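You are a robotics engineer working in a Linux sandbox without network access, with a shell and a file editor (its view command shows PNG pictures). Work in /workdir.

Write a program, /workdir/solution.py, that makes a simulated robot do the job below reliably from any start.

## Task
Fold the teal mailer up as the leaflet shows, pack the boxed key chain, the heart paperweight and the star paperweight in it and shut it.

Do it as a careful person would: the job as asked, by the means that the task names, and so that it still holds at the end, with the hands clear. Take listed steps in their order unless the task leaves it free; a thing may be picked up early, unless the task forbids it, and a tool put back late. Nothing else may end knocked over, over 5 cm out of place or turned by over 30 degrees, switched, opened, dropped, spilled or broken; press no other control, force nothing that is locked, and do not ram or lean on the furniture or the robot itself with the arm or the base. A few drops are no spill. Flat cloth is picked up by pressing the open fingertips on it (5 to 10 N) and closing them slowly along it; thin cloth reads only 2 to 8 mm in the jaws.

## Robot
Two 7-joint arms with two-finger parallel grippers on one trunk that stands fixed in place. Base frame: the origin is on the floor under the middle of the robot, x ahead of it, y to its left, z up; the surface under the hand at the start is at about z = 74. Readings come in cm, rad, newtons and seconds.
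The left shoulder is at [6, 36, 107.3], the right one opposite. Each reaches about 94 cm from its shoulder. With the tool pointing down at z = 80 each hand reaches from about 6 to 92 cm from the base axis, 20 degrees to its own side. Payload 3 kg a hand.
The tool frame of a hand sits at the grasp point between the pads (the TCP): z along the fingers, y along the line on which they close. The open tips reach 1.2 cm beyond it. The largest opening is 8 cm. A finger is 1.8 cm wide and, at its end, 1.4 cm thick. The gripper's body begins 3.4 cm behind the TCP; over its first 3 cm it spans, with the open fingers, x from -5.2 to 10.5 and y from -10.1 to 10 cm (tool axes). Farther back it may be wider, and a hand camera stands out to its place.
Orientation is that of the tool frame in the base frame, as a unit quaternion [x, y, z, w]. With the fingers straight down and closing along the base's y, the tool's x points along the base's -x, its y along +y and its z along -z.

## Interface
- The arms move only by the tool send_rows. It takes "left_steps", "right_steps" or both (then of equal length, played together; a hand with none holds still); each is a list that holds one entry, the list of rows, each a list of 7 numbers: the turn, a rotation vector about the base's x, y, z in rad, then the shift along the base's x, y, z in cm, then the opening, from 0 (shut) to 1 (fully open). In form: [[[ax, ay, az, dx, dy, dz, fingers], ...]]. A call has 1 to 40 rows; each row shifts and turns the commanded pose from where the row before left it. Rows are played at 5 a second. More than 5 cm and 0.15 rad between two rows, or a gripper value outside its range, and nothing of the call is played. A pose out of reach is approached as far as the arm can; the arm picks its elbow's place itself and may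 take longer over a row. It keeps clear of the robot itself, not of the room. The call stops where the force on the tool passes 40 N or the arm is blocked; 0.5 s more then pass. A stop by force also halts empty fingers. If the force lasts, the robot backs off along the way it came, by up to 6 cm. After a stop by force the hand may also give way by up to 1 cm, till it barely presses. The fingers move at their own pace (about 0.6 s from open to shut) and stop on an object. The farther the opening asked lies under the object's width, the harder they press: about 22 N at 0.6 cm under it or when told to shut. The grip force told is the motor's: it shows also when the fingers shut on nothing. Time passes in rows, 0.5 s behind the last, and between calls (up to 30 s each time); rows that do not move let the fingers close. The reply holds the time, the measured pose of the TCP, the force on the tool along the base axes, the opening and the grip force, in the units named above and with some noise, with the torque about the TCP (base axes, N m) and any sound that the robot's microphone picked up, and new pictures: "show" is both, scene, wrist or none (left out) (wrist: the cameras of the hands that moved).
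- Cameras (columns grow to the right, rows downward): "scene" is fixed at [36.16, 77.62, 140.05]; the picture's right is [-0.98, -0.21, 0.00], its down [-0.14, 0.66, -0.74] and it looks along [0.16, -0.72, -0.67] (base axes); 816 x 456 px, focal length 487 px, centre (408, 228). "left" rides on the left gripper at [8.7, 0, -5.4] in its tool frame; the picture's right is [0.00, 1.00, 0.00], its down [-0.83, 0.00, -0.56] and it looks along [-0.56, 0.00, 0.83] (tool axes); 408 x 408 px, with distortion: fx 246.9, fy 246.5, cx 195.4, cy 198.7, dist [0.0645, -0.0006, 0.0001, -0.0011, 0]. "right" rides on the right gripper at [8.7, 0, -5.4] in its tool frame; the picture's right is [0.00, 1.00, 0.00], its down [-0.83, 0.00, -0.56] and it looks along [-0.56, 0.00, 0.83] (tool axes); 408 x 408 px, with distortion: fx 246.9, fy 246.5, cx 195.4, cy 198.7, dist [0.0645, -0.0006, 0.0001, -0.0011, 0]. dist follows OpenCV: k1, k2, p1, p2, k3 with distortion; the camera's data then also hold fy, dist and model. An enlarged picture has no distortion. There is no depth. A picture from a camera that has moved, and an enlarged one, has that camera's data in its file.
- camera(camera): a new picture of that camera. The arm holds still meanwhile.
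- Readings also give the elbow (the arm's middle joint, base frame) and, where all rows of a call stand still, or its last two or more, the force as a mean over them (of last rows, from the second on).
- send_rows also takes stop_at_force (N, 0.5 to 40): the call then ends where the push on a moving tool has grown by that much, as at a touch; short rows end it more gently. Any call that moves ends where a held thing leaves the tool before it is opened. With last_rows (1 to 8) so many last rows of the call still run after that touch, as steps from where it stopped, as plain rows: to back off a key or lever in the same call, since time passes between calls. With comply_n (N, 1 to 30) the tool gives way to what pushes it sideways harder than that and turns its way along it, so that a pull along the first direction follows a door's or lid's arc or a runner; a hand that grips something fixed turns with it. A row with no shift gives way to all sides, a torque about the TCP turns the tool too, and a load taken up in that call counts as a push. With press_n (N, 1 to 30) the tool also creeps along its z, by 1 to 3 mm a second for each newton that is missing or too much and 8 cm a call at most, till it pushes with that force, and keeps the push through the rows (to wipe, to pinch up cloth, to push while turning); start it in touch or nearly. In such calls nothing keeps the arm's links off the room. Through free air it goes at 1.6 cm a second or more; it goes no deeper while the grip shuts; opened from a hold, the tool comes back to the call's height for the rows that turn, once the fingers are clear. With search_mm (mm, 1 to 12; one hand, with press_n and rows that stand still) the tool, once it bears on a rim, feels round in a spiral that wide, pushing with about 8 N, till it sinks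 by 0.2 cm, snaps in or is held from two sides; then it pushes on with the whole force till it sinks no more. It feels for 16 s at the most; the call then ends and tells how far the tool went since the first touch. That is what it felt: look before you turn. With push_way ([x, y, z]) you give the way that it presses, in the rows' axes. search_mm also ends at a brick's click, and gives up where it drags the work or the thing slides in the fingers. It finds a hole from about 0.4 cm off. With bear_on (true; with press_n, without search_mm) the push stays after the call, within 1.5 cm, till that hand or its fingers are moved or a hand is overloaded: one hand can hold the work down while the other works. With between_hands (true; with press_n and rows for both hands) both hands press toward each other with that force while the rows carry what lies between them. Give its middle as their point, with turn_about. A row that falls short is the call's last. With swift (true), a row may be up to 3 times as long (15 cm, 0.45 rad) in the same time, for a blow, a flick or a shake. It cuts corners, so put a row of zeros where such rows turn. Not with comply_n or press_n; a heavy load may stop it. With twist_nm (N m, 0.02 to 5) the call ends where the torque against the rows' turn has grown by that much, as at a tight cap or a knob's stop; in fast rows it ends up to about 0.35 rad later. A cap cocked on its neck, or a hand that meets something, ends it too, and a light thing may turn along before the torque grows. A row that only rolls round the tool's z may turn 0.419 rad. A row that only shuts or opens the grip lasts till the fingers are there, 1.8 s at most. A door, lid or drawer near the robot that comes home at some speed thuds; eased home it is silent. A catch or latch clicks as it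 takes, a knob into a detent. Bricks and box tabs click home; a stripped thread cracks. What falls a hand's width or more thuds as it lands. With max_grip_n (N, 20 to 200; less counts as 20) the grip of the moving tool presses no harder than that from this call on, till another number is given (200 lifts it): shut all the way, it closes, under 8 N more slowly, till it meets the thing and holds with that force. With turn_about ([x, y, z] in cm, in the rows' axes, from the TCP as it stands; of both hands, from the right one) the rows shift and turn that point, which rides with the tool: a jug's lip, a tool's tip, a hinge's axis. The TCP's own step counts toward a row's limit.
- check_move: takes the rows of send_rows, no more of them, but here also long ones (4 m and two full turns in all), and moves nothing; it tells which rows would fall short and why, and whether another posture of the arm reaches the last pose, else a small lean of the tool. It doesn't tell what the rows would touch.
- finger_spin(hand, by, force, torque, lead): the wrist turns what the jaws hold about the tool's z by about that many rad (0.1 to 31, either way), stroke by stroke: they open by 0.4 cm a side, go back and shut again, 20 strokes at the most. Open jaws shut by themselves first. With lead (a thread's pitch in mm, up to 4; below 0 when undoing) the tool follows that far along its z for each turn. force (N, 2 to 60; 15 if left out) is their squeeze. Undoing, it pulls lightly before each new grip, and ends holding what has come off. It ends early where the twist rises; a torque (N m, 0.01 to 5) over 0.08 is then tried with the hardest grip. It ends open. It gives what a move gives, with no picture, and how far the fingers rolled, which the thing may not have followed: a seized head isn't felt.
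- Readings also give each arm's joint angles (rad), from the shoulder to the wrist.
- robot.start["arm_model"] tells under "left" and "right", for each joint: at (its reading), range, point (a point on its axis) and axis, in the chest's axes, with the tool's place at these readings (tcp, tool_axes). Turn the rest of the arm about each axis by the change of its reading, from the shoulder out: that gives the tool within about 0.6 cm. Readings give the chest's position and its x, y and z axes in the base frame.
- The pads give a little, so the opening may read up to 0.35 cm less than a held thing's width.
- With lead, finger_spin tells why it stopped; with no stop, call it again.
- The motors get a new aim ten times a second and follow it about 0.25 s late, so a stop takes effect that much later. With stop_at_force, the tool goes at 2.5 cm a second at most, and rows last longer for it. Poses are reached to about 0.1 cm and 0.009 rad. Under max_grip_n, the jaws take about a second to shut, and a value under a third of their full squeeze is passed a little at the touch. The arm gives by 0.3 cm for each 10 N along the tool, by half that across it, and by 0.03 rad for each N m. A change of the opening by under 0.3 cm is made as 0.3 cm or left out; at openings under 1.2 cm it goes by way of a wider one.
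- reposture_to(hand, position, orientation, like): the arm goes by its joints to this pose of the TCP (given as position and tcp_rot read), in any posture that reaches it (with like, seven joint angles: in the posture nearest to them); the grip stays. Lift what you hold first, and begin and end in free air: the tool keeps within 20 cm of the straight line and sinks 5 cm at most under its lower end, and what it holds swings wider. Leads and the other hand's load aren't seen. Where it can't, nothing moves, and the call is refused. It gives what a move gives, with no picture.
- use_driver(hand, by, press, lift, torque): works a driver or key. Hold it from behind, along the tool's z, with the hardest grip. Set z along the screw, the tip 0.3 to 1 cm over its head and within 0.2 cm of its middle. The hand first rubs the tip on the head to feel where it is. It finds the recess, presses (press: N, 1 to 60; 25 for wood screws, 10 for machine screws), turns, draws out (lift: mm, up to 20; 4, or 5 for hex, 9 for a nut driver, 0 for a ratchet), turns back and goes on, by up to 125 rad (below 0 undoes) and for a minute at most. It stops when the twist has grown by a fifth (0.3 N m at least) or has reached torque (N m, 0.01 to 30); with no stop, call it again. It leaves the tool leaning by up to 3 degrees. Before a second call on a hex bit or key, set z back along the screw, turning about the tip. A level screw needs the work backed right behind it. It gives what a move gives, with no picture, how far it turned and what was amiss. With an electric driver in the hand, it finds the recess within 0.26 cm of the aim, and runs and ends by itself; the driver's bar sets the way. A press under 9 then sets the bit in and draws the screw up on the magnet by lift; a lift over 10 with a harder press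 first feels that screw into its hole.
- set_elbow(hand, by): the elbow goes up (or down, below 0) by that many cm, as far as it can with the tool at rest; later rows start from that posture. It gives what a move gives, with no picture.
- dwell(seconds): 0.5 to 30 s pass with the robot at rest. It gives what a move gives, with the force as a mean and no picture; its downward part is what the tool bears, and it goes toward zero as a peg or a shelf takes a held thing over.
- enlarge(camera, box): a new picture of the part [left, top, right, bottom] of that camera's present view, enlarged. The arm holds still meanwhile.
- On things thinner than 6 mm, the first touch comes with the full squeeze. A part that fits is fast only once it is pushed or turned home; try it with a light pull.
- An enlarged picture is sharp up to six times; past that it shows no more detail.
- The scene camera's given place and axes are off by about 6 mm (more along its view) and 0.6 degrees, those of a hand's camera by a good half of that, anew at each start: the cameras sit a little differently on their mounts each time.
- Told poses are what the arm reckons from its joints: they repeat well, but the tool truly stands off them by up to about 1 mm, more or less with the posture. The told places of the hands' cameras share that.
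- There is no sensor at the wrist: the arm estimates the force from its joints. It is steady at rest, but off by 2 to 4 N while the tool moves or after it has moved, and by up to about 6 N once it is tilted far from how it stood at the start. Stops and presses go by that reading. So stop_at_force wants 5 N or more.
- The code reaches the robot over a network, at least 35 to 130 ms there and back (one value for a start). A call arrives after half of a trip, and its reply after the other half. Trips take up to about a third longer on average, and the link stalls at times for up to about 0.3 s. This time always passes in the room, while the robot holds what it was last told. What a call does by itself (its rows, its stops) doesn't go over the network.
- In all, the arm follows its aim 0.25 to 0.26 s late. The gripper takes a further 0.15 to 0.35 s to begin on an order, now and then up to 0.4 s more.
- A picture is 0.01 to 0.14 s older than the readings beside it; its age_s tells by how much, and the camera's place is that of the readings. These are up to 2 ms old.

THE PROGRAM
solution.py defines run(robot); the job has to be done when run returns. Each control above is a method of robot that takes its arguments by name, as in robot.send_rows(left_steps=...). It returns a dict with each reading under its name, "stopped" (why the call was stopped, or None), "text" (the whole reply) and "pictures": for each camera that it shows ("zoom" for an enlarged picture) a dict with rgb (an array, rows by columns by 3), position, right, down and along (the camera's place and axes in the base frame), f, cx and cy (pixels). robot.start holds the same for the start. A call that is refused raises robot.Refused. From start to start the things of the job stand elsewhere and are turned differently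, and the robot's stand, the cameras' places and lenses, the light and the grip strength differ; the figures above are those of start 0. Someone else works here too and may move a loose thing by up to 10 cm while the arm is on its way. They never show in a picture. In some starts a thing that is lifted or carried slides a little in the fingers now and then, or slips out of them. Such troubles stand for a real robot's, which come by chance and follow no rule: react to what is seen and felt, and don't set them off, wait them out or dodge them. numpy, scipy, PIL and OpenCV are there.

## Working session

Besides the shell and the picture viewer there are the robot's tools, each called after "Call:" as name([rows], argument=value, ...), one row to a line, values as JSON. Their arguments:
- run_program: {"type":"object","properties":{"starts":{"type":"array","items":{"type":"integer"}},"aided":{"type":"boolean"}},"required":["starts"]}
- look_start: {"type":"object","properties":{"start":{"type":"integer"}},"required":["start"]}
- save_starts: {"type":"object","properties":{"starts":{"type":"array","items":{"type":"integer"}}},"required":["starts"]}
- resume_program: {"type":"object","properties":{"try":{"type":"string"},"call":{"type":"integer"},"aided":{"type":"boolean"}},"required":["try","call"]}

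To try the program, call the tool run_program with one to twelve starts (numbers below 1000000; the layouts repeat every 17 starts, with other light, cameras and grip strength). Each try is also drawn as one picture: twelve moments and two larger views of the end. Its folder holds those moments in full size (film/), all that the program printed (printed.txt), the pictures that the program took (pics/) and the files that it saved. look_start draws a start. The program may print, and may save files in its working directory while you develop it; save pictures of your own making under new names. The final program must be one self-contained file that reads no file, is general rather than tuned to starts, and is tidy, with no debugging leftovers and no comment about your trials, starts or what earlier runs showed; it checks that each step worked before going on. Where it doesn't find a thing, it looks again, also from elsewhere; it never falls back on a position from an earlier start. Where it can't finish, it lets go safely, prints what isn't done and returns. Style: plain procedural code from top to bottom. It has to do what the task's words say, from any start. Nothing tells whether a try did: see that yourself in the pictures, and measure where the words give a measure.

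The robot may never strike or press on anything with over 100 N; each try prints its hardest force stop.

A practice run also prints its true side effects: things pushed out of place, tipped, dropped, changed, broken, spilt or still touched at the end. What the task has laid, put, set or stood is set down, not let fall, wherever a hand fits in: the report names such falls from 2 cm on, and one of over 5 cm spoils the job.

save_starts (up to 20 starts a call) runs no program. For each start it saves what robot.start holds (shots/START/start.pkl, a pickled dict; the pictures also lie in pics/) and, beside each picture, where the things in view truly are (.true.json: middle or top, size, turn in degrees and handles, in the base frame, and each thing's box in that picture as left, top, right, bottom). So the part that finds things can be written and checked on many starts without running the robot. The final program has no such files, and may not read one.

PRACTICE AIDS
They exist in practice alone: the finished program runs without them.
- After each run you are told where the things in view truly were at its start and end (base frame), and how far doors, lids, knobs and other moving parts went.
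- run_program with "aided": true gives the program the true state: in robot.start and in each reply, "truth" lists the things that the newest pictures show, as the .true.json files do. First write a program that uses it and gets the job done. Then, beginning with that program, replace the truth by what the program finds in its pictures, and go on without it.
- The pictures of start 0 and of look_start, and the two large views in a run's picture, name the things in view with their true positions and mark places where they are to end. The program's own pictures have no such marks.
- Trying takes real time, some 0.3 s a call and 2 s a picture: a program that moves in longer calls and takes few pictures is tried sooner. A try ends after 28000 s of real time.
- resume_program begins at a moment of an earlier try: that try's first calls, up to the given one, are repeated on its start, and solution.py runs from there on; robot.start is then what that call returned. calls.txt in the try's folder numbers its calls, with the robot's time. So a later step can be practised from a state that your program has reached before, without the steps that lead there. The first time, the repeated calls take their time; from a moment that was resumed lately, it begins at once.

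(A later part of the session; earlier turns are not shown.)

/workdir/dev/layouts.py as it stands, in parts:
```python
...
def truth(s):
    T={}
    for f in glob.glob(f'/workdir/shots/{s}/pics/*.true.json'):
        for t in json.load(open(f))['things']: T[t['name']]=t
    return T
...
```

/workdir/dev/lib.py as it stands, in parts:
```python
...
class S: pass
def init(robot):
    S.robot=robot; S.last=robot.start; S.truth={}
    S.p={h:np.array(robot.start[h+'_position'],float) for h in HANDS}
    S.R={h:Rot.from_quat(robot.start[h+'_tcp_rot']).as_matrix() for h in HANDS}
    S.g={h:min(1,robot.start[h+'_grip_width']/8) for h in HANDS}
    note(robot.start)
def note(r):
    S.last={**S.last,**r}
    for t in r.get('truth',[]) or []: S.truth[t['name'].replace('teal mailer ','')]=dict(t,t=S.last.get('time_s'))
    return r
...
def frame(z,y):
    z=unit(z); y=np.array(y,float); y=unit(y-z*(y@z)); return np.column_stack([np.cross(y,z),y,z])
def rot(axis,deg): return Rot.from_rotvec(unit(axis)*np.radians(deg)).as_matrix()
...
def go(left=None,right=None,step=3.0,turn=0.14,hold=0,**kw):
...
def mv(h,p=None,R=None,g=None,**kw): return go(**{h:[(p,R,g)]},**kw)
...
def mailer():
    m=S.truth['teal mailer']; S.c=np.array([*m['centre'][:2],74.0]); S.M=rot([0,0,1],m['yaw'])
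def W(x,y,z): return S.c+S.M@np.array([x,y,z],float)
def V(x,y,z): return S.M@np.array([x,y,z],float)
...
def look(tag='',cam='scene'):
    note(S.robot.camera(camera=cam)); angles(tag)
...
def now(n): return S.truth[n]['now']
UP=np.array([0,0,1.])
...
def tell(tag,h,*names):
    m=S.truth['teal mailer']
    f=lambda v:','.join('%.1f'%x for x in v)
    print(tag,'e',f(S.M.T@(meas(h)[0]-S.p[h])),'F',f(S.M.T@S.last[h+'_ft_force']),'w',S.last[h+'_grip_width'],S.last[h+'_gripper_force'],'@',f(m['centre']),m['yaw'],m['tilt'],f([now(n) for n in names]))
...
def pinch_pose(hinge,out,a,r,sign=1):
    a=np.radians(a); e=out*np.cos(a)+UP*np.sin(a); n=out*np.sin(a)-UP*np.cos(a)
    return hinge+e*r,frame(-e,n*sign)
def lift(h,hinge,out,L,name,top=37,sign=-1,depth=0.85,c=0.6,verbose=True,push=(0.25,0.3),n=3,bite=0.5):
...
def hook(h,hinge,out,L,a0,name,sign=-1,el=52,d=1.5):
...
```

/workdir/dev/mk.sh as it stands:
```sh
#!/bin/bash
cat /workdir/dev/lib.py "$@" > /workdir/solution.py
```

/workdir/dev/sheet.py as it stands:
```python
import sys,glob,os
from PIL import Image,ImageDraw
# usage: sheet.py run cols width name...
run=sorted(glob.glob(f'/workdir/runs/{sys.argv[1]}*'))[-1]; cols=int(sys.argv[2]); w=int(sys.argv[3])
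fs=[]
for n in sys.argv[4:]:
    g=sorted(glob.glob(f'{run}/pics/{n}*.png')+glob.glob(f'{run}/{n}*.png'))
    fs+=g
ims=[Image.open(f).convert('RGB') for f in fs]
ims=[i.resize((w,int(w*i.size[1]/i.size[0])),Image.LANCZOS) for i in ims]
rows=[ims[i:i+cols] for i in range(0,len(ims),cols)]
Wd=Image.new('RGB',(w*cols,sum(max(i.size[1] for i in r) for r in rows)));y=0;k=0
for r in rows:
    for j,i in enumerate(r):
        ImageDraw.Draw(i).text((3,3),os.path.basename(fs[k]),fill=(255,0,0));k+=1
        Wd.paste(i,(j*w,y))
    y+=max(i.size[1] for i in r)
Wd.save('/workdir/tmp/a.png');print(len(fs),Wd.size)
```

```bash
cd /workdir
cat > dev/e14.py <<'E'
def run(robot):
    init(robot); look(); h='right'; N='left front ear'; L=5.75
    def H(): mailer(); return W(-9.5,-9.3,0.145),V(-1,0,0)
    hinge,out=H()
    def Q(a,r=5.45): return pinch_pose(hinge,out,a,r,-1)
    a=now(N)
    def swing(b): go(right=[(*Q(x),None) for x in np.linspace(a,b,int(abs(a-b)/7)+2)[1:]],hold=1)
    for b,wait in ((122,8),(122,20),(122,60)):
        swing(b); at=now(N)
        while wait>0: note(robot.dwell(seconds=min(30,wait))); wait-=30
        a=b; swing(92); mv(h,None,None,0.8,hold=3); print(b,'at',at,'rest',now(N),S.last['time_s'])
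        a=max(57,now(N)); hinge,out=H()
        mv(h,*Q(a),step=1.5); mv(h,None,None,0,hold=2)
    swing(57); mv(h,None,None,0.8,hold=3); print('rev57',now(N))
    mv(h,S.p[h]+UP*6,step=2); hinge,out=H()
    R=frame(-UP,V(0,1,0)); R=R if (R[:,1]@S.R[h][:,1])>-0.3 else frame(-UP,V(0,-1,0))
    RL=rot(V(1,0,0),-25)@frame([0,0,-1],V(1,0,0))
    go(left=[(W(-3,8,8),RL,0),(W(-3,8,2.6),RL,0)],right=[(hinge+UP*9-out*2,R,0)]); mv('left',W(-3,8,1.25),step=0.3)
    def tip(a,r,side):
        a=np.radians(a); return hinge+out*(r*np.cos(a)+side*0.95)+UP*(r*np.sin(a)+1.2+0.15),R,0
    a=now(N); mv(h,*tip(a+25,4.3,-1),step=1.5)
    for b in (35,15,3):
        go(right=[tip(x,4.3,-1) for x in np.linspace(a,b,6)]); at=now(N)
        go(right=[tip(x,4.3,-1) for x in np.linspace(b,b+70,8)[1:]],hold=2); a=now(N); print('rev',at,'rest',a)
    mv(h,S.p[h]+UP*5); mv(h,hinge+out*8+UP*9)
    a=max(20,a); mv(h,hinge+out*8+UP*(4.3*np.sin(np.radians(a))+1.35),step=2)
    for b in (100,145,160,172):
        go(right=[tip(x,4.3,1) for x in np.linspace(a,b,14)],hold=1); at=now(N); F=S.last['right_ft_force']
        go(right=[tip(x,4.3,1) for x in np.linspace(b,45,14)[1:]],hold=2); a=now(N); print('fold',at,F,'rest',a,S.truth['teal mailer']['centre'])
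    note(robot.dwell(seconds=20)); print('later',now(N)); look()
E
dev/mk.sh dev/e14.py
```

```text
(no output)
```

Call:
resume_program(try="025_start9", call=80, aided=true)

```text
start 9: the program ran to its end; ended at 358 s after 45 calls; force stops 0; side effects: mailer back is still touched; picture: runs/026_start9/film.png
truly, at the start (base frame, cm): teal mailer middle [56.5, 16.8, 74.1], turned 1.0 degrees; boxed key chain middle [43.6, -11.7, 74.8], turned -73.0 degrees; teal mailer inside top [56.5, 17.2, 74.3], turned 1.0 degrees; heart paperweight middle [42.2, -21.9, 74.8], turned 13.0 degrees; star paperweight middle [63.8, -19.8, 74.8], turned 103.0 degrees; teal mailer left back ear middle [44.1, 26.3, 74.1], turned to 0.0 degrees (shut 90.0, open 0.0); teal mailer left outer wall middle [43.0, 16.7, 74.1], turned to 0.0 degrees (shut 90.0, open 0.0); teal mailer back wall middle [56.4, 26.6, 74.1], turned to -0.0 degrees (shut 90.0, open 0.0); teal mailer left wall top middle [39.0, 16.6, 74.1], turned to 0.0 degrees (shut 90.0, open 0.0); teal mailer left lid wing middle [44.9, 36.1, 74.1], turned to 0.0 degrees (shut 90.0, open 0.0); teal mailer left inner wall middle [35.1, 16.6, 74.1], turned to 0.0 degrees (shut 90.0, open 0.0); teal mailer left front ear middle [44.3, 7.0, 74.1], turned to -0.0 degrees (shut 90.0, open 0.0); teal mailer lid middle [56.3, 36.2, 74.1], turned to -0.0 degrees (shut 90.0, open 0.0); teal mailer front wall middle [56.6, 7.0, 74.1], turned to 0.0 degrees (shut 90.0, open 0.0); teal mailer right back ear middle [68.7, 26.6, 74.1], turned to 0.0 degrees (shut 90.0, open 0.0); teal mailer right outer wall middle [70.0, 16.9, 74.1], turned to 0.0 degrees (shut 90.0, open 0.0)
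truly, at the end (base frame, cm): teal mailer middle [60.7, 18.1, 74.1], turned 12.0 degrees; teal mailer inside top [60.6, 18.5, 74.3], turned 12.0 degrees; teal mailer back wall middle [58.6, 27.7, 74.1], turned to 0.0 degrees (shut 90.0, open 0.0); teal mailer left front ear middle [53.4, 6.7, 76.9], turned to 87.8 degrees (shut 90.0, open 0.0); teal mailer left back ear middle [46.7, 25.0, 74.2], turned to 0.1 degrees (shut 90.0, open 0.0); teal mailer left outer wall middle [47.5, 15.3, 74.2], turned to 0.0 degrees (shut 90.0, open 0.0); teal mailer left wall top middle [43.6, 14.4, 74.2], turned to -0.0 degrees (shut 90.0, open 0.0); teal mailer lid middle [56.6, 37.1, 74.1], turned to 0.0 degrees (shut 90.0, open 0.0); teal mailer left inner wall middle [39.8, 13.6, 74.2], turned to -0.0 degrees (shut 90.0, open 0.0); teal mailer left lid wing middle [45.4, 34.7, 74.2], turned to 0.1 degrees (shut 90.0, open 0.0); teal mailer front wall middle [62.8, 8.6, 74.2], turned to -0.0 degrees (shut 90.0, open 0.0); teal mailer right back ear middle [70.7, 30.2, 74.2], turned to 0.1 degrees (shut 90.0, open 0.0); teal mailer right outer wall middle [73.9, 21.0, 74.2], turned to 0.0 degrees (shut 90.0, open 0.0); teal mailer right lid wing middle [67.8, 39.6, 74.2], turned to 0.1 degrees (shut 90.0, open 0.0); teal mailer tuck flap middle [54.7, 46.2, 74.2], turned to -0.0 degrees (shut 90.0, open 0.0); teal mailer right wall top middle [77.8, 21.8, 74.2], turned to -0.0 degrees (shut 90.0, open 0.0)
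truly, parts that move: teal mailer left back ear turns from 90 (shut) to 0 (open) degrees: 0 at the start, 0 to 0.2 on the way, 0.1 at the end; teal mailer left outer wall turns from 90 (shut) to 0 (open) degrees: 0 at the start, 0 to 0.1 on the way, 0 at the end; teal mailer back wall turns from 90 (shut) to 0 (open) degrees: -0 at the start, -0 to 0.1 on the way, 0 at the end; teal mailer left wall top turns from 90 (shut) to 0 (open) degrees: 0 at the start, 0 to 0 on the way, -0 at the end; teal mailer left lid wing turns from 90 (shut) to 0 (open) degrees: 0 at the start, 0 to 0.1 on the way, 0.1 at the end; teal mailer left inner wall turns from 90 (shut) to 0 (open) degrees: 0 at the start, 0 to 0 on the way, -0 at the end; teal mailer left front ear turns from 90 (shut) to 0 (open) degrees: -0 at the start, -0 to 171.2 on the way, 87.8 at the end; teal mailer lid turns from 90 (shut) to 0 (open) degrees: -0 at the start, -0 to -0 on the way, 0 at the end
 {'left front ear': 74.6} [([60.4, 17.4, 74.1], 9.0, 0)]
122 at 122.1 rest 71.6 177.0
122 at 122.2 rest 71.9 207.2
122 at 121.8 rest 72.0 277.5
rev57 57.3
rev 35.8 rest 55.8
rev 14.2 rest 37.2
rev 2.3 rest 25.4
fold 87.5 [-1.6, -1.2, 0.6] rest 44.9 [60.7, 18.2, 74.1]
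fold 135.5 [-1.6, 0.2, 2.7] rest 68.4 [60.7, 18.2, 74.2]
fold 155.1 [-0.9, -0.8, 2.1] rest 78.8 [60.7, 18.1, 74.1]
fold 171.2 [-1.4, -2.2, 1.5] rest 87.8 [60.7, 18.1, 74.1]
later 87.8
 {'left front ear': 87.8} [([60.7, 18.1, 74.1], 12.0, 0)]
```

```bash
cd /workdir
cat >> dev/lib.py <<'E'
def lid_frame(a,l):
    """origin on the lid crease (x=0), axes X, along lid, inner normal; wall angle a, lid angle l"""
    o=W(0,6.15+7.29*np.cos(np.radians(a)),0.145+7.29*np.sin(np.radians(a)))
    return o,S.M@rot([1,0,0],a+l)
def wing_pose(s,a,l,w,r=5.9,along=7.2,sign=1):
    o,F=lid_frame(a,l); t=np.radians(w)
    e=F@np.array([s*np.cos(t),0,np.sin(t)]); x=F[:,1]*sign
    return o+F@np.array([s*8.68,along,0])+e*r,frame(-e,np.cross(-e,x))
E
cat > dev/e15.py <<'E'
def run(robot):
    init(robot); mailer(); h='left'; N='left lid wing'; L=6.37
    def H(): mailer(); return W(-8.68,20.6,0.145),V(-1,0,0)
    sg=1 if wing_pose(-1,0,0,90)[1][:,1]@V(-1,0,0)>0 else -1
    R0=frame(-UP,V(-1,0,0)*sg); print('cam',R0[:,0],sg)
    sg=-sg; sign=-1
    mv(h,W(-12,20,12),frame(-UP,V(-1,0,0)*sg)); look(); look(cam='left')
    for k in range(3):
        lift(h,*H(),L,N,depth=0.65,push=(0,0),top=35,c=0.8,bite=0.42,sign=sg)
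        if now(N)>17: break
    else: return
    hinge,out=H()
    hook(h,hinge,out,L,now(N),N,el=55,sign=sg); mailer()
    mv('right',W(3,1,8),rot(V(0,1,0),20)@frame(-UP,V(0,-1,0)),0); mv('right',W(3,1,2.5)); mv('right',W(3,1,1.35),step=0.3); tell('hold','right',N)
    names=('back wall','lid',N)
    def path(k0,k1,n=6): return [(*wing_pose(-1,*(np.array(k0)+(np.array(k1)-k0)*i/n),sign=sign),None) for i in range(1,n+1)]
    keys=[(0,0,55),(35,0,50),(70,0,35),(85,-15,25),(100,-35,20)]
    for k0,k1 in zip(keys,keys[1:]):
        go(left=path(k0,k1)); look(); tell(k1,h,*names); print(S.last['left_joint angles'])
E
dev/mk.sh dev/e15.py
```

```text
(no output)
```

Call:
run_program(starts=[16], aided=true)

```text
start 16: the program ran to its end; ended at 59 s after 45 calls; force stops 0; side effects: mailer is still touched; mailer left dust is still touched; mailer back is still touched; mailer lid is still touched; picture: runs/027_start16/film.png
truly, at the start (base frame, cm): teal mailer middle [47.7, 18.1, 74.1], turned -97.0 degrees; boxed key chain middle [43.9, -17.2, 74.8], turned -28.0 degrees; teal mailer inside top [48.1, 18.1, 74.3], turned -97.0 degrees; heart paperweight middle [59.8, -3.9, 74.8], turned 58.0 degrees; star paperweight middle [68.2, -5.8, 74.8], turned -126.0 degrees; teal mailer left back ear middle [58.7, 29.2, 74.1], turned to 0.0 degrees (shut 90.0, open 0.0); teal mailer back wall middle [57.4, 17.0, 74.1], turned to -0.0 degrees (shut 90.0, open 0.0); teal mailer left lid wing middle [68.3, 27.2, 74.1], turned to 0.0 degrees (shut 90.0, open 0.0); teal mailer left outer wall middle [49.2, 31.5, 74.1], turned to 0.0 degrees (shut 90.0, open 0.0); teal mailer lid middle [67.0, 15.8, 74.1], turned to -0.0 degrees (shut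 90.0, open 0.0); teal mailer left wall top middle [49.7, 35.5, 74.1], turned to 0.0 degrees (shut 90.0, open 0.0); teal mailer left inner wall middle [50.2, 39.4, 74.1], turned to 0.0 degrees (shut 90.0, open 0.0); teal mailer tuck flap middle [76.2, 14.7, 74.1], turned to -0.0 degrees (shut 90.0, open 0.0); teal mailer left front ear middle [39.5, 31.4, 74.1], turned to -0.0 degrees (shut 90.0, open 0.0); teal mailer right back ear middle [55.8, 4.8, 74.1], turned to 0.0 degrees (shut 90.0, open 0.0); teal mailer right lid wing middle [65.6, 4.5, 74.1], turned to 0.0 degrees (shut 90.0, open 0.0)
truly, at the end (base frame, cm): teal mailer middle [46.0, 16.4, 74.6], turned -88.0 degrees; boxed key chain middle [43.9, -17.2, 74.8], turned -28.0 degrees; teal mailer inside top [46.4, 16.4, 74.7], turned -88.0 degrees; teal mailer left lid wing middle [57.1, 27.1, 86.8], turned to 36.4 degrees (shut 90.0, open 0.0); teal mailer back wall middle [54.5, 16.6, 77.4], turned to 50.2 degrees (shut 90.0, open 0.0); teal mailer left back ear middle [54.0, 28.8, 77.8], turned to 0.3 degrees (shut 90.0, open 0.0); teal mailer right outer wall middle [46.4, 3.0, 74.1], turned to 2.5 degrees (shut 90.0, open 0.0); teal mailer front wall middle [36.2, 16.2, 74.6], turned to 0.0 degrees (shut 90.0, open 0.0); teal mailer lid middle [58.9, 16.3, 85.8], turned to 19.2 degrees (shut 90.0, open 0.0); teal mailer left outer wall middle [45.6, 29.9, 75.2], turned to 0.0 degrees (shut 90.0, open 0.0); teal mailer tuck flap middle [62.1, 16.0, 94.5], turned to 0.2 degrees (shut 90.0, open 0.0); teal mailer left wall top middle [45.5, 33.9, 75.3], turned to -0.1 degrees (shut 90.0, open 0.0); teal mailer right lid wing middle [59.2, 4.9, 85.3], turned to 0.4 degrees (shut 90.0, open 0.0);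 teal mailer left inner wall middle [45.4, 37.8, 75.5], turned to -0.0 degrees (shut 90.0, open 0.0); teal mailer left front ear middle [36.0, 28.4, 75.1], turned to 0.1 degrees (shut 90.0, open 0.0); teal mailer right inner wall middle [46.6, -4.9, 74.2], turned to 0.0 degrees (shut 90.0, open 0.0)
truly, parts that move: teal mailer left back ear turns from 90 (shut) to 0 (open) degrees: 0 at the start, 0 to 0.3 on the way, 0.3 at the end; teal mailer back wall turns from 90 (shut) to 0 (open) degrees: -0 at the start, -0 to 50.3 on the way, 50.2 at the end; teal mailer left lid wing turns from 90 (shut) to 0 (open) degrees: 0 at the start, 0 to 53.5 on the way, 36.4 at the end; teal mailer left outer wall turns from 90 (shut) to 0 (open) degrees: 0 at the start, 0 to 0.2 on the way, 0 at the end; teal mailer lid turns from 90 (shut) to 0 (open) degrees: -0 at the start, -0 to 23.6 on the way, 19.2 at the end; teal mailer left wall top turns from 90 (shut) to 0 (open) degrees: 0 at the start, -0.1 to 0 on the way, -0.1 at the end; teal mailer left inner wall turns from 90 (shut) to 0 (open) degrees: 0 at the start, 0 to 0 on the way, -0 at the end; teal mailer tuck flap turns from 90 (shut) to 0 (open) degrees: -0 at the start, -0 to 0.3 on the way, 0.2 at the end
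.1, 74.1], -97.0, 0)]
 {} [([47.7, 18.1, 74.1], -97.0, 0)]
touch e 0.0,0.0,0.1 F -0.5,-0.8,2.6 w 5.83 0.8 @ 47.5,17.9,74.2 -97.0 0 0.7
sq e -0.0,0.1,0.7 F -1.5,-5.4,16.0 w 5.51 6.8 @ 47.5,17.9,74.2 -97.0 0 0.1
push e -0.0,0.1,0.7 F -1.5,-5.5,15.9 w 5.51 6.8 @ 47.5,17.9,74.2 -97.0 0 0.1
11 e -0.0,0.1,0.8 F -4.2,-5.1,16.1 w 5.47 5.2 @ 47.5,17.9,74.2 -98.0 0 11.1
23 e 0.0,0.1,0.7 F -5.9,-5.6,16.8 w 5.44 4.1 @ 47.5,17.9,74.2 -98.0 0 23.2
35 e 0.0,0.1,0.7 F -2.9,-4.8,17.2 w 5.36 1.3 @ 47.5,17.9,74.2 -98.0 0 35.6
open e -0.1,0.1,0.4 F -5.6,-2.0,11.0 w 7.18 0.1 @ 47.4,17.6,74.2 -98.0 0 12.7
touch e 0.0,0.1,0.2 F -0.2,-0.4,4.6 w 5.87 2.1 @ 47.3,17.5,74.2 -98.0 0 13.2
sq e -0.1,0.1,0.8 F -0.9,-5.5,15.5 w 5.69 13.9 @ 47.3,17.5,74.2 -98.0 0 12.7
push e -0.1,0.1,0.8 F -1.1,-5.4,15.6 w 5.69 12.9 @ 47.3,17.5,74.2 -98.0 0 12.7
11 e -0.0,0.2,0.8 F -2.6,-4.7,15.6 w 5.63 11.1 @ 47.3,17.5,74.2 -98.0 0 24.3
23 e -0.0,0.2,0.7 F -3.9,-1.5,14.2 w 5.49 6.9 @ 47.3,17.5,74.2 -98.0 0 37.4
35 e -0.1,0.2,0.7 F -3.7,1.5,14.9 w 5.35 0.1 @ 47.3,17.5,74.2 -98.0 0 20.3
open e -0.1,0.1,0.4 F -5.4,-2.3,9.7 w 7.2 0.1 @ 47.2,17.1,74.2 -99.0 0 20.3
under e -0.0,0.0,-0.0 F -1.1,-0.5,-0.2 w 2.95 0.0 @ 47.1,17.1,74.2 -99.0 0 20.3
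shut e 0.1,0.1,0.3 F 2.5,-1.9,7.1 w 0.76 36.3 @ 46.9,16.4,74.2 -100.0 0 30.6
aligned e 0.0,0.0,0.0 F 0.5,0.5,2.2 w 0.23 35.9 @ 47.2,16.7,74.2 -99.0 0 53.1
hold e 0.0,0.0,0.4 F 3.6,-2.7,11.1 w 0.0 27.6 @ 47.2,16.8,74.1 -99.0 0 53.5
 {'back wall': 32.3, 'left lid wing': 51.7, 'lid': 3.1} [([47.3, 16.8, 74.1], -99.0, 0)]
(35, 0, 50) e -0.0,0.0,-0.0 F -0.5,1.9,-1.3 w 0.23 36.4 @ 47.3,16.8,74.1 -99.0 0 32.3,3.1,51.7
[-0.745, 0.604, 0.831, 2.182, 1.194, 0.415, -1.571]
 {'back wall': 48.8, 'left lid wing': 38.8, 'lid': 23.6, 'right outer wall': 2.6, 'right front ear': 2.3, 'right wall top': 0.8} [([46.7, 17.0, 74.7], -96.0, 3)]
(70, 0, 35) e -0.1,0.2,-0.1 F -3.0,10.2,-6.9 w 0.34 35.6 @ 46.7,17.0,74.7 -96.0 3 48.8,23.6,38.8
[-1.199, 0.688, 1.021, 2.386, 1.426, 0.791, -2.494]
 {'back wall': 50.3, 'left lid wing': 34.8, 'lid': 23.2, 'right outer wall': 2.5, 'right wall top': 1.3} []
(85, -15, 25) e -0.1,0.2,-0.1 F -2.8,10.7,-5.1 w 0.56 36.0 @ 46.7,17.0,74.7 -96.0 3 50.3,23.2,34.8
[-1.182, 0.712, 0.946, 2.33, 1.185, 0.948, -2.354]
 {'back wall': 50.2, 'left lid wing': 36.4, 'lid': 19.2, 'right outer wall': 2.5, 'right wall top': 1.3} []
(100, -35, 20) e -0.2,0.2,-0.0 F -4.8,10.3,-2.9 w 0.77 35.7 @ 46.7,17.0,74.7 -96.0 3 50.2,19.2,36.4
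[-1.157, 0.712, 0.902, 2.3, 1.08, 1.025, -2.22]
```

```bash
cd /workdir; python3 dev/sheet.py 027 2 500 '0[1-9]*scene'
```

```text
4 (1000, 558)
```

```bash
cd /workdir; ls; ls dev runs; cat dev/lib.py; cat dev/e15.py
```

```text
dev
pics
runs
shots
solution.py
start0
tmp
dev:
e1.py
e10.py
e11.py
e12.py
e13.py
e14.py
e15.py
e2.py
e3.py
e4.py
e5.py
e6.py
e7.py
e8.py
e9.py
layouts.py
lib.py
mk.sh
ortho.py
sheet.py

runs:
002_start0
003_start13
004_start5
005_start5
006_start9
007_start9
008_start9
009_start9
010_start9
011_start9
012_start9
013_start9
014_start9
015_start9
016_start9
017_start9
018_start9
019_start9
020_start9
021_start9
022_start9
023_start9
024_start9
025_start9
026_start9
027_start16
import numpy as np, cv2, pickle
from scipy.spatial.transform import Rotation as Rot
np.set_printoptions(precision=2, suppress=True, linewidth=200)
HANDS=('left','right')
class S: pass
def init(robot):
    S.robot=robot; S.last=robot.start; S.truth={}
    S.p={h:np.array(robot.start[h+'_position'],float) for h in HANDS}
    S.R={h:Rot.from_quat(robot.start[h+'_tcp_rot']).as_matrix() for h in HANDS}
    S.g={h:min(1,robot.start[h+'_grip_width']/8) for h in HANDS}
    note(robot.start)
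def note(r):
    S.last={**S.last,**r}
    for t in r.get('truth',[]) or []: S.truth[t['name'].replace('teal mailer ','')]=dict(t,t=S.last.get('time_s'))
    return r
def meas(h):
    return np.array(S.last[h+'_position'],float), Rot.from_quat(S.last[h+'_tcp_rot']).as_matrix()
def sync(h):
    S.p[h],S.R[h]=meas(h)
def unit(v):
    v=np.array(v,float); return v/np.linalg.norm(v)
def frame(z,y):
    z=unit(z); y=np.array(y,float); y=unit(y-z*(y@z)); return np.column_stack([np.cross(y,z),y,z])
def rot(axis,deg): return Rot.from_rotvec(unit(axis)*np.radians(deg)).as_matrix()
DOWN=frame([0,0,-1],[0,1,0])
def rows_for(h,way,step,turn):
    p,R,g=S.p[h],S.R[h],S.g[h]; rows=[]
    for (q,Q,gg) in way:
        q=p if q is None else np.array(q,float); Q=R if Q is None else Q; g=g if gg is None else gg
        rv=Rot.from_matrix(Q@R.T).as_rotvec(); d=q-p
        n=max(1,int(np.ceil(max(np.linalg.norm(d)/step,np.linalg.norm(rv)/turn)-1e-6)))
        rows+=[[*map(float,rv/n),*map(float,d/n),float(g)]]*n
        p,R=q,Q
    return rows,p,R,g
def go(left=None,right=None,step=3.0,turn=0.14,hold=0,**kw):
    plan={}
    for h,w in (('left',left),('right',right)):
        if w is not None: plan[h]=list(rows_for(h,w,step,turn))
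    n=max(len(v[0]) for v in plan.values())+hold
    for v in plan.values(): v[0]=v[0]+[[0.]*6+[float(v[3])]]*(n-len(v[0]))
    show=kw.pop('show',None)
    for i in range(0,n,40):
        a={h+'_steps':[v[0][i:i+40]] for h,v in plan.items()}
        if show and i+40>=n: a['show']=show
        r=note(S.robot.send_rows(**a,**kw))
        if r['stopped']: break
    for h,v in plan.items():
        S.g[h]=v[3]
        if r['stopped'] or kw.get('press_n') or kw.get('comply_n'): sync(h)
        else: S.p[h],S.R[h]=v[1],v[2]
        if not r['stopped'] and np.linalg.norm(meas(h)[0]-S.p[h])>1.7:
            print('  SHORT',h,meas(h)[0]-S.p[h],extra(r)); sync(h)
    if r['stopped']: print('  STOP',r['stopped'][:260])
    x=extra(r)
    if x and not r['stopped']: print('  TEXT',x[:300])
    return r
def mv(h,p=None,R=None,g=None,**kw): return go(**{h:[(p,R,g)]},**kw)
def st(h,tag=''):
    p,R=meas(h); r=S.last
    print(tag,h,'p',p,'err',p-S.p[h],'rerr %.3f'%np.linalg.norm(Rot.from_matrix(R@S.R[h].T).as_rotvec()),'F',r[h+'_ft_force'],'w',r[h+'_grip_width'],'q',r[h+'_joint angles'])
def angles(tag=''):
    t=S.last.get('time_s')
    print(tag,{n:v['now'] for n,v in S.truth.items() if 'now' in v and v['t']==t and abs(v['now'])>0.5}, [(v['centre'],v['yaw'],v['tilt']) for n,v in S.truth.items() if n=='teal mailer' and v['t']==t])
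def mailer():
    m=S.truth['teal mailer']; S.c=np.array([*m['centre'][:2],74.0]); S.M=rot([0,0,1],m['yaw'])
def W(x,y,z): return S.c+S.M@np.array([x,y,z],float)
def V(x,y,z): return S.M@np.array([x,y,z],float)
def camto(h,pos,along,right):
    Rc=np.column_stack([unit(right),np.cross(unit(along),unit(right)),unit(along)])
    Tc=np.column_stack([[0,1,0],[-0.8267,0,-0.5627],[-0.5627,0,0.8267]])
    R=Rc@Tc.T; R=Rot.from_matrix(R).as_matrix()
    return np.array(pos)-R@np.array([8.7,0,-5.4]),R
def arc(hinge,out,r,a0,a1,off,n=None):
    n=n or max(1,int(abs(a1-a0)/6)); way=[]
    for a in np.radians(np.linspace(a0,a1,n+1)[1:]):
        way.append((hinge+out*r*np.cos(a)+np.array([0,0,r*np.sin(a)])+off,None,None))
    return way
def look(tag='',cam='scene'):
    note(S.robot.camera(camera=cam)); angles(tag)
def brief(tag=''):
    r=S.last; t=r.get('time_s'); m=S.truth['teal mailer']
    print(tag,'FL',r['left_ft_force'],'FR',r['right_ft_force'],{n.replace('left ','L').replace('right ','R'):v['now'] for n,v in S.truth.items() if 'now' in v and v['t']==t and abs(v['now'])>0.5},m['centre'],m['yaw'],m['tilt'])

def extra(r):
    return ' | '.join(l for l in r['text'].split('\n') if not l.startswith(('time_s','left_','right_','chest','left joints','right joints','truth','stops so far')))
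class Abort(Exception): pass
def now(n): return S.truth[n]['now']
UP=np.array([0,0,1.])
def pusher(hinge,out,th,lean,r=7.35,d=1.2,gap=0.0,sign=1):
    """closed fingers, x-face, leaning outward; camera on the outer side if sign=1"""
    t,l=np.radians(th),np.radians(lean)
    e=out*np.cos(t)+UP*np.sin(t); n=out*np.sin(t)-UP*np.cos(t)
    z=-out*np.sin(l)-UP*np.cos(l); x=out*np.cos(l)-UP*np.sin(l)
    corner=hinge+e*r+z*d if th+lean<90 else hinge+e*(r-d)
    corner=corner+n*(0.145+gap)
    R=frame(z,np.cross(z,x*sign))
    return corner+x*0.9-z*1.2,R
def squeeze_pose(hinge,out,th,c,h0=0.03,sign=1,depth=0.0,L=7.35):
    """inner finger's far corner at distance c inside the hinge; returns tcp,R,opening"""
    t=np.radians(th); e=out*np.cos(t)+UP*np.sin(t); n=out*np.sin(t)-UP*np.cos(t)
    A=hinge-out*c+UP*0.145; B=hinge+e*L+n*(0.145-h0)
    y=unit(B-A); k=np.cross(out,UP); z=np.cross(y,k); z=z if z[2]<0 else -z
    w=np.linalg.norm(B-A)-1.4
    return B-y*w/2-z*1.2-UP*depth,frame(z,y*sign),w
def tell(tag,h,*names):
    m=S.truth['teal mailer']
    f=lambda v:','.join('%.1f'%x for x in v)
    print(tag,'e',f(S.M.T@(meas(h)[0]-S.p[h])),'F',f(S.M.T@S.last[h+'_ft_force']),'w',S.last[h+'_grip_width'],S.last[h+'_gripper_force'],'@',f(m['centre']),m['yaw'],m['tilt'],f([now(n) for n in names]))
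def gf(h): return S.last[h+'_gripper_force']
def gw(h): return S.last[h+'_grip_width']
def chord_pose(hinge,out,th,w,L,sign,depth,h0=0.1):
    """opening w, outer pad on the edge of the flap at angle th, inner corner on the parent panel"""
    t=np.radians(th); D=w+1.4
    c=np.sqrt(D*D-(L*np.sin(t))**2)-L*np.cos(t)
    return squeeze_pose(hinge,out,th,c,h0=h0,sign=sign,depth=depth,L=L)[:2]
def squeeze_lift(h,hinge,out,L,name,top=52,sign=-1,depth=1.0,verbose=True):
    w=min(8,L+1.6)
    p,R=chord_pose(hinge,out,0,w,L,sign,0,h0=0.0)
    mv(h,p+UP*4+out*0.2,R,w/8); sync(h); mv(h,p+UP*0.8+out*0.2,R)
    p,R=chord_pose(hinge,out,0,w,L,sign,depth); p=p+out*0.2
    mv(h,p,R,step=0.3); g=w-0.4
    while True:
        g-=0.31; mv(h,None,None,g/8,hold=3); tell('sq',h,name)
        if gf(h)>6.5 or g<w-1.6: break
    c=gw(h)+1.45-L; a0=0
    for a1 in (12,26,40,top):
        if gf(h)<7 and a0>0: g-=0.31
        way=[]
        for a in np.linspace(a0,a1,6)[1:]:
            p,R,w=squeeze_pose(hinge,out,a,c,h0=0.1,sign=sign,depth=depth,L=L); way.append((p,R,g/8))
        go(**{h:way}); a0=a1
        if verbose: tell(a1,h,name)
    mv(h,S.p[h]+UP*0.5,None,1,hold=3,step=0.3); tell('open',h,name)
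    mv(h,S.p[h]-S.R[h][:,2]*3+UP*2,step=1.5); tell('off',h,name)
def pinch_pose(hinge,out,a,r,sign=1):
    a=np.radians(a); e=out*np.cos(a)+UP*np.sin(a); n=out*np.sin(a)-UP*np.cos(a)
    return hinge+e*r,frame(-e,n*sign)
def lift(h,hinge,out,L,name,top=37,sign=-1,depth=0.85,c=0.6,verbose=True,push=(0.25,0.3),n=3,bite=0.5):
    w=L+c-1.4; k=np.cross(out,UP); R0=frame(-UP,out*sign)
    R=rot(k,-1.6)@R0; p=hinge+out*(L-0.2-w/2); p[2]=75.33
    mv(h,p+UP*3,R,min(1,(w+1.4)/8)); sync(h); mv(h,p+UP*0.7,R)
    mv(h,p,R,step=0.25); mv(h,None,None,w/8,hold=1)
    if verbose: tell('touch',h,name)
    mv(h,p-UP*depth,R,step=0.3); mv(h,None,None,(w-bite)/8,hold=1)
    if verbose: tell('sq',h,name)
    A=S.p[h]-R[:,1]*sign*(gw(h)/2+1.4)+R[:,2]*1.2; p=S.p[h].copy()
    mv(h,p-out*push[0],step=0.15,hold=1)
    if verbose: tell('push',h,name)
    ts=np.linspace(0,top,n+1)
    for t0,t in zip(ts,ts[1:]):
        way=[(A+rot(k,x)@(p-A)-out*(push[0]+push[1]*x/top)-UP*0.15*min(1,x/10),rot(k,x)@R,None) for x in np.linspace(t0,t,12//n+1)[1:]]
        go(**{h:way})
        if verbose: tell('%d'%t,h,name)
    ok=gf(h)
    mv(h,S.p[h]+UP*(depth+0.2),None,None,step=0.3); mv(h,None,None,min(1,(w+1.5)/8),hold=1); tell('open',h,name)
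    mv(h,S.p[h]+UP*4,step=1.5)
    return ok
def hook(h,hinge,out,L,a0,name,sign=-1,el=52,d=1.5):
    a=np.radians(a0); E=hinge+out*L*np.cos(a)+UP*(L*np.sin(a)-0.14)
    p,R=pinch_pose(hinge,out,el,L-d+1.2,sign); e=-R[:,2]; n=R[:,1]*sign
    d=min(d,(E[2]-74.2-1.4*np.cos(np.radians(el)))/np.sin(np.radians(el)))
    w=3.0; q=E+e*(1.2-d)-n*(w/2-0.15)
    mv(h,q+out*3+UP*4,R,w/8); sync(h); mv(h,q+out*1.5,R,step=1.5); mv(h,q,R,step=0.8); tell('under',h,name)
    mv(h,q-n*0.6,R,0,hold=3); tell('shut',h,name)
    mv(h,p,R,step=0.7,hold=1); tell('aligned',h,name)
def lid_frame(a,l):
    """origin on the lid crease (x=0), axes X, along lid, inner normal; wall angle a, lid angle l"""
    o=W(0,6.15+7.29*np.cos(np.radians(a)),0.145+7.29*np.sin(np.radians(a)))
    return o,S.M@rot([1,0,0],a+l)
def wing_pose(s,a,l,w,r=5.9,along=7.2,sign=1):
    o,F=lid_frame(a,l); t=np.radians(w)
    e=F@np.array([s*np.cos(t),0,np.sin(t)]); x=F[:,1]*sign
    return o+F@np.array([s*8.68,along,0])+e*r,frame(-e,np.cross(-e,x))
def run(robot):
    init(robot); mailer(); h='left'; N='left lid wing'; L=6.37
    def H(): mailer(); return W(-8.68,20.6,0.145),V(-1,0,0)
    sg=1 if wing_pose(-1,0,0,90)[1][:,1]@V(-1,0,0)>0 else -1
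    R0=frame(-UP,V(-1,0,0)*sg); print('cam',R0[:,0],sg)
    sg=-sg; sign=-1
    mv(h,W(-12,20,12),frame(-UP,V(-1,0,0)*sg)); look(); look(cam='left')
    for k in range(3):
        lift(h,*H(),L,N,depth=0.65,push=(0,0),top=35,c=0.8,bite=0.42,sign=sg)
        if now(N)>17: break
    else: return
    hinge,out=H()
    hook(h,hinge,out,L,now(N),N,el=55,sign=sg); mailer()
    mv('right',W(3,1,8),rot(V(0,1,0),20)@frame(-UP,V(0,-1,0)),0); mv('right',W(3,1,2.5)); mv('right',W(3,1,1.35),step=0.3); tell('hold','right',N)
    names=('back wall','lid',N)
    def path(k0,k1,n=6): return [(*wing_pose(-1,*(np.array(k0)+(np.array(k1)-k0)*i/n),sign=sign),None) for i in range(1,n+1)]
    keys=[(0,0,55),(35,0,50),(70,0,35),(85,-15,25),(100,-35,20)]
    for k0,k1 in zip(keys,keys[1:]):
        go(left=path(k0,k1)); look(); tell(k1,h,*names); print(S.last['left_joint angles'])
```

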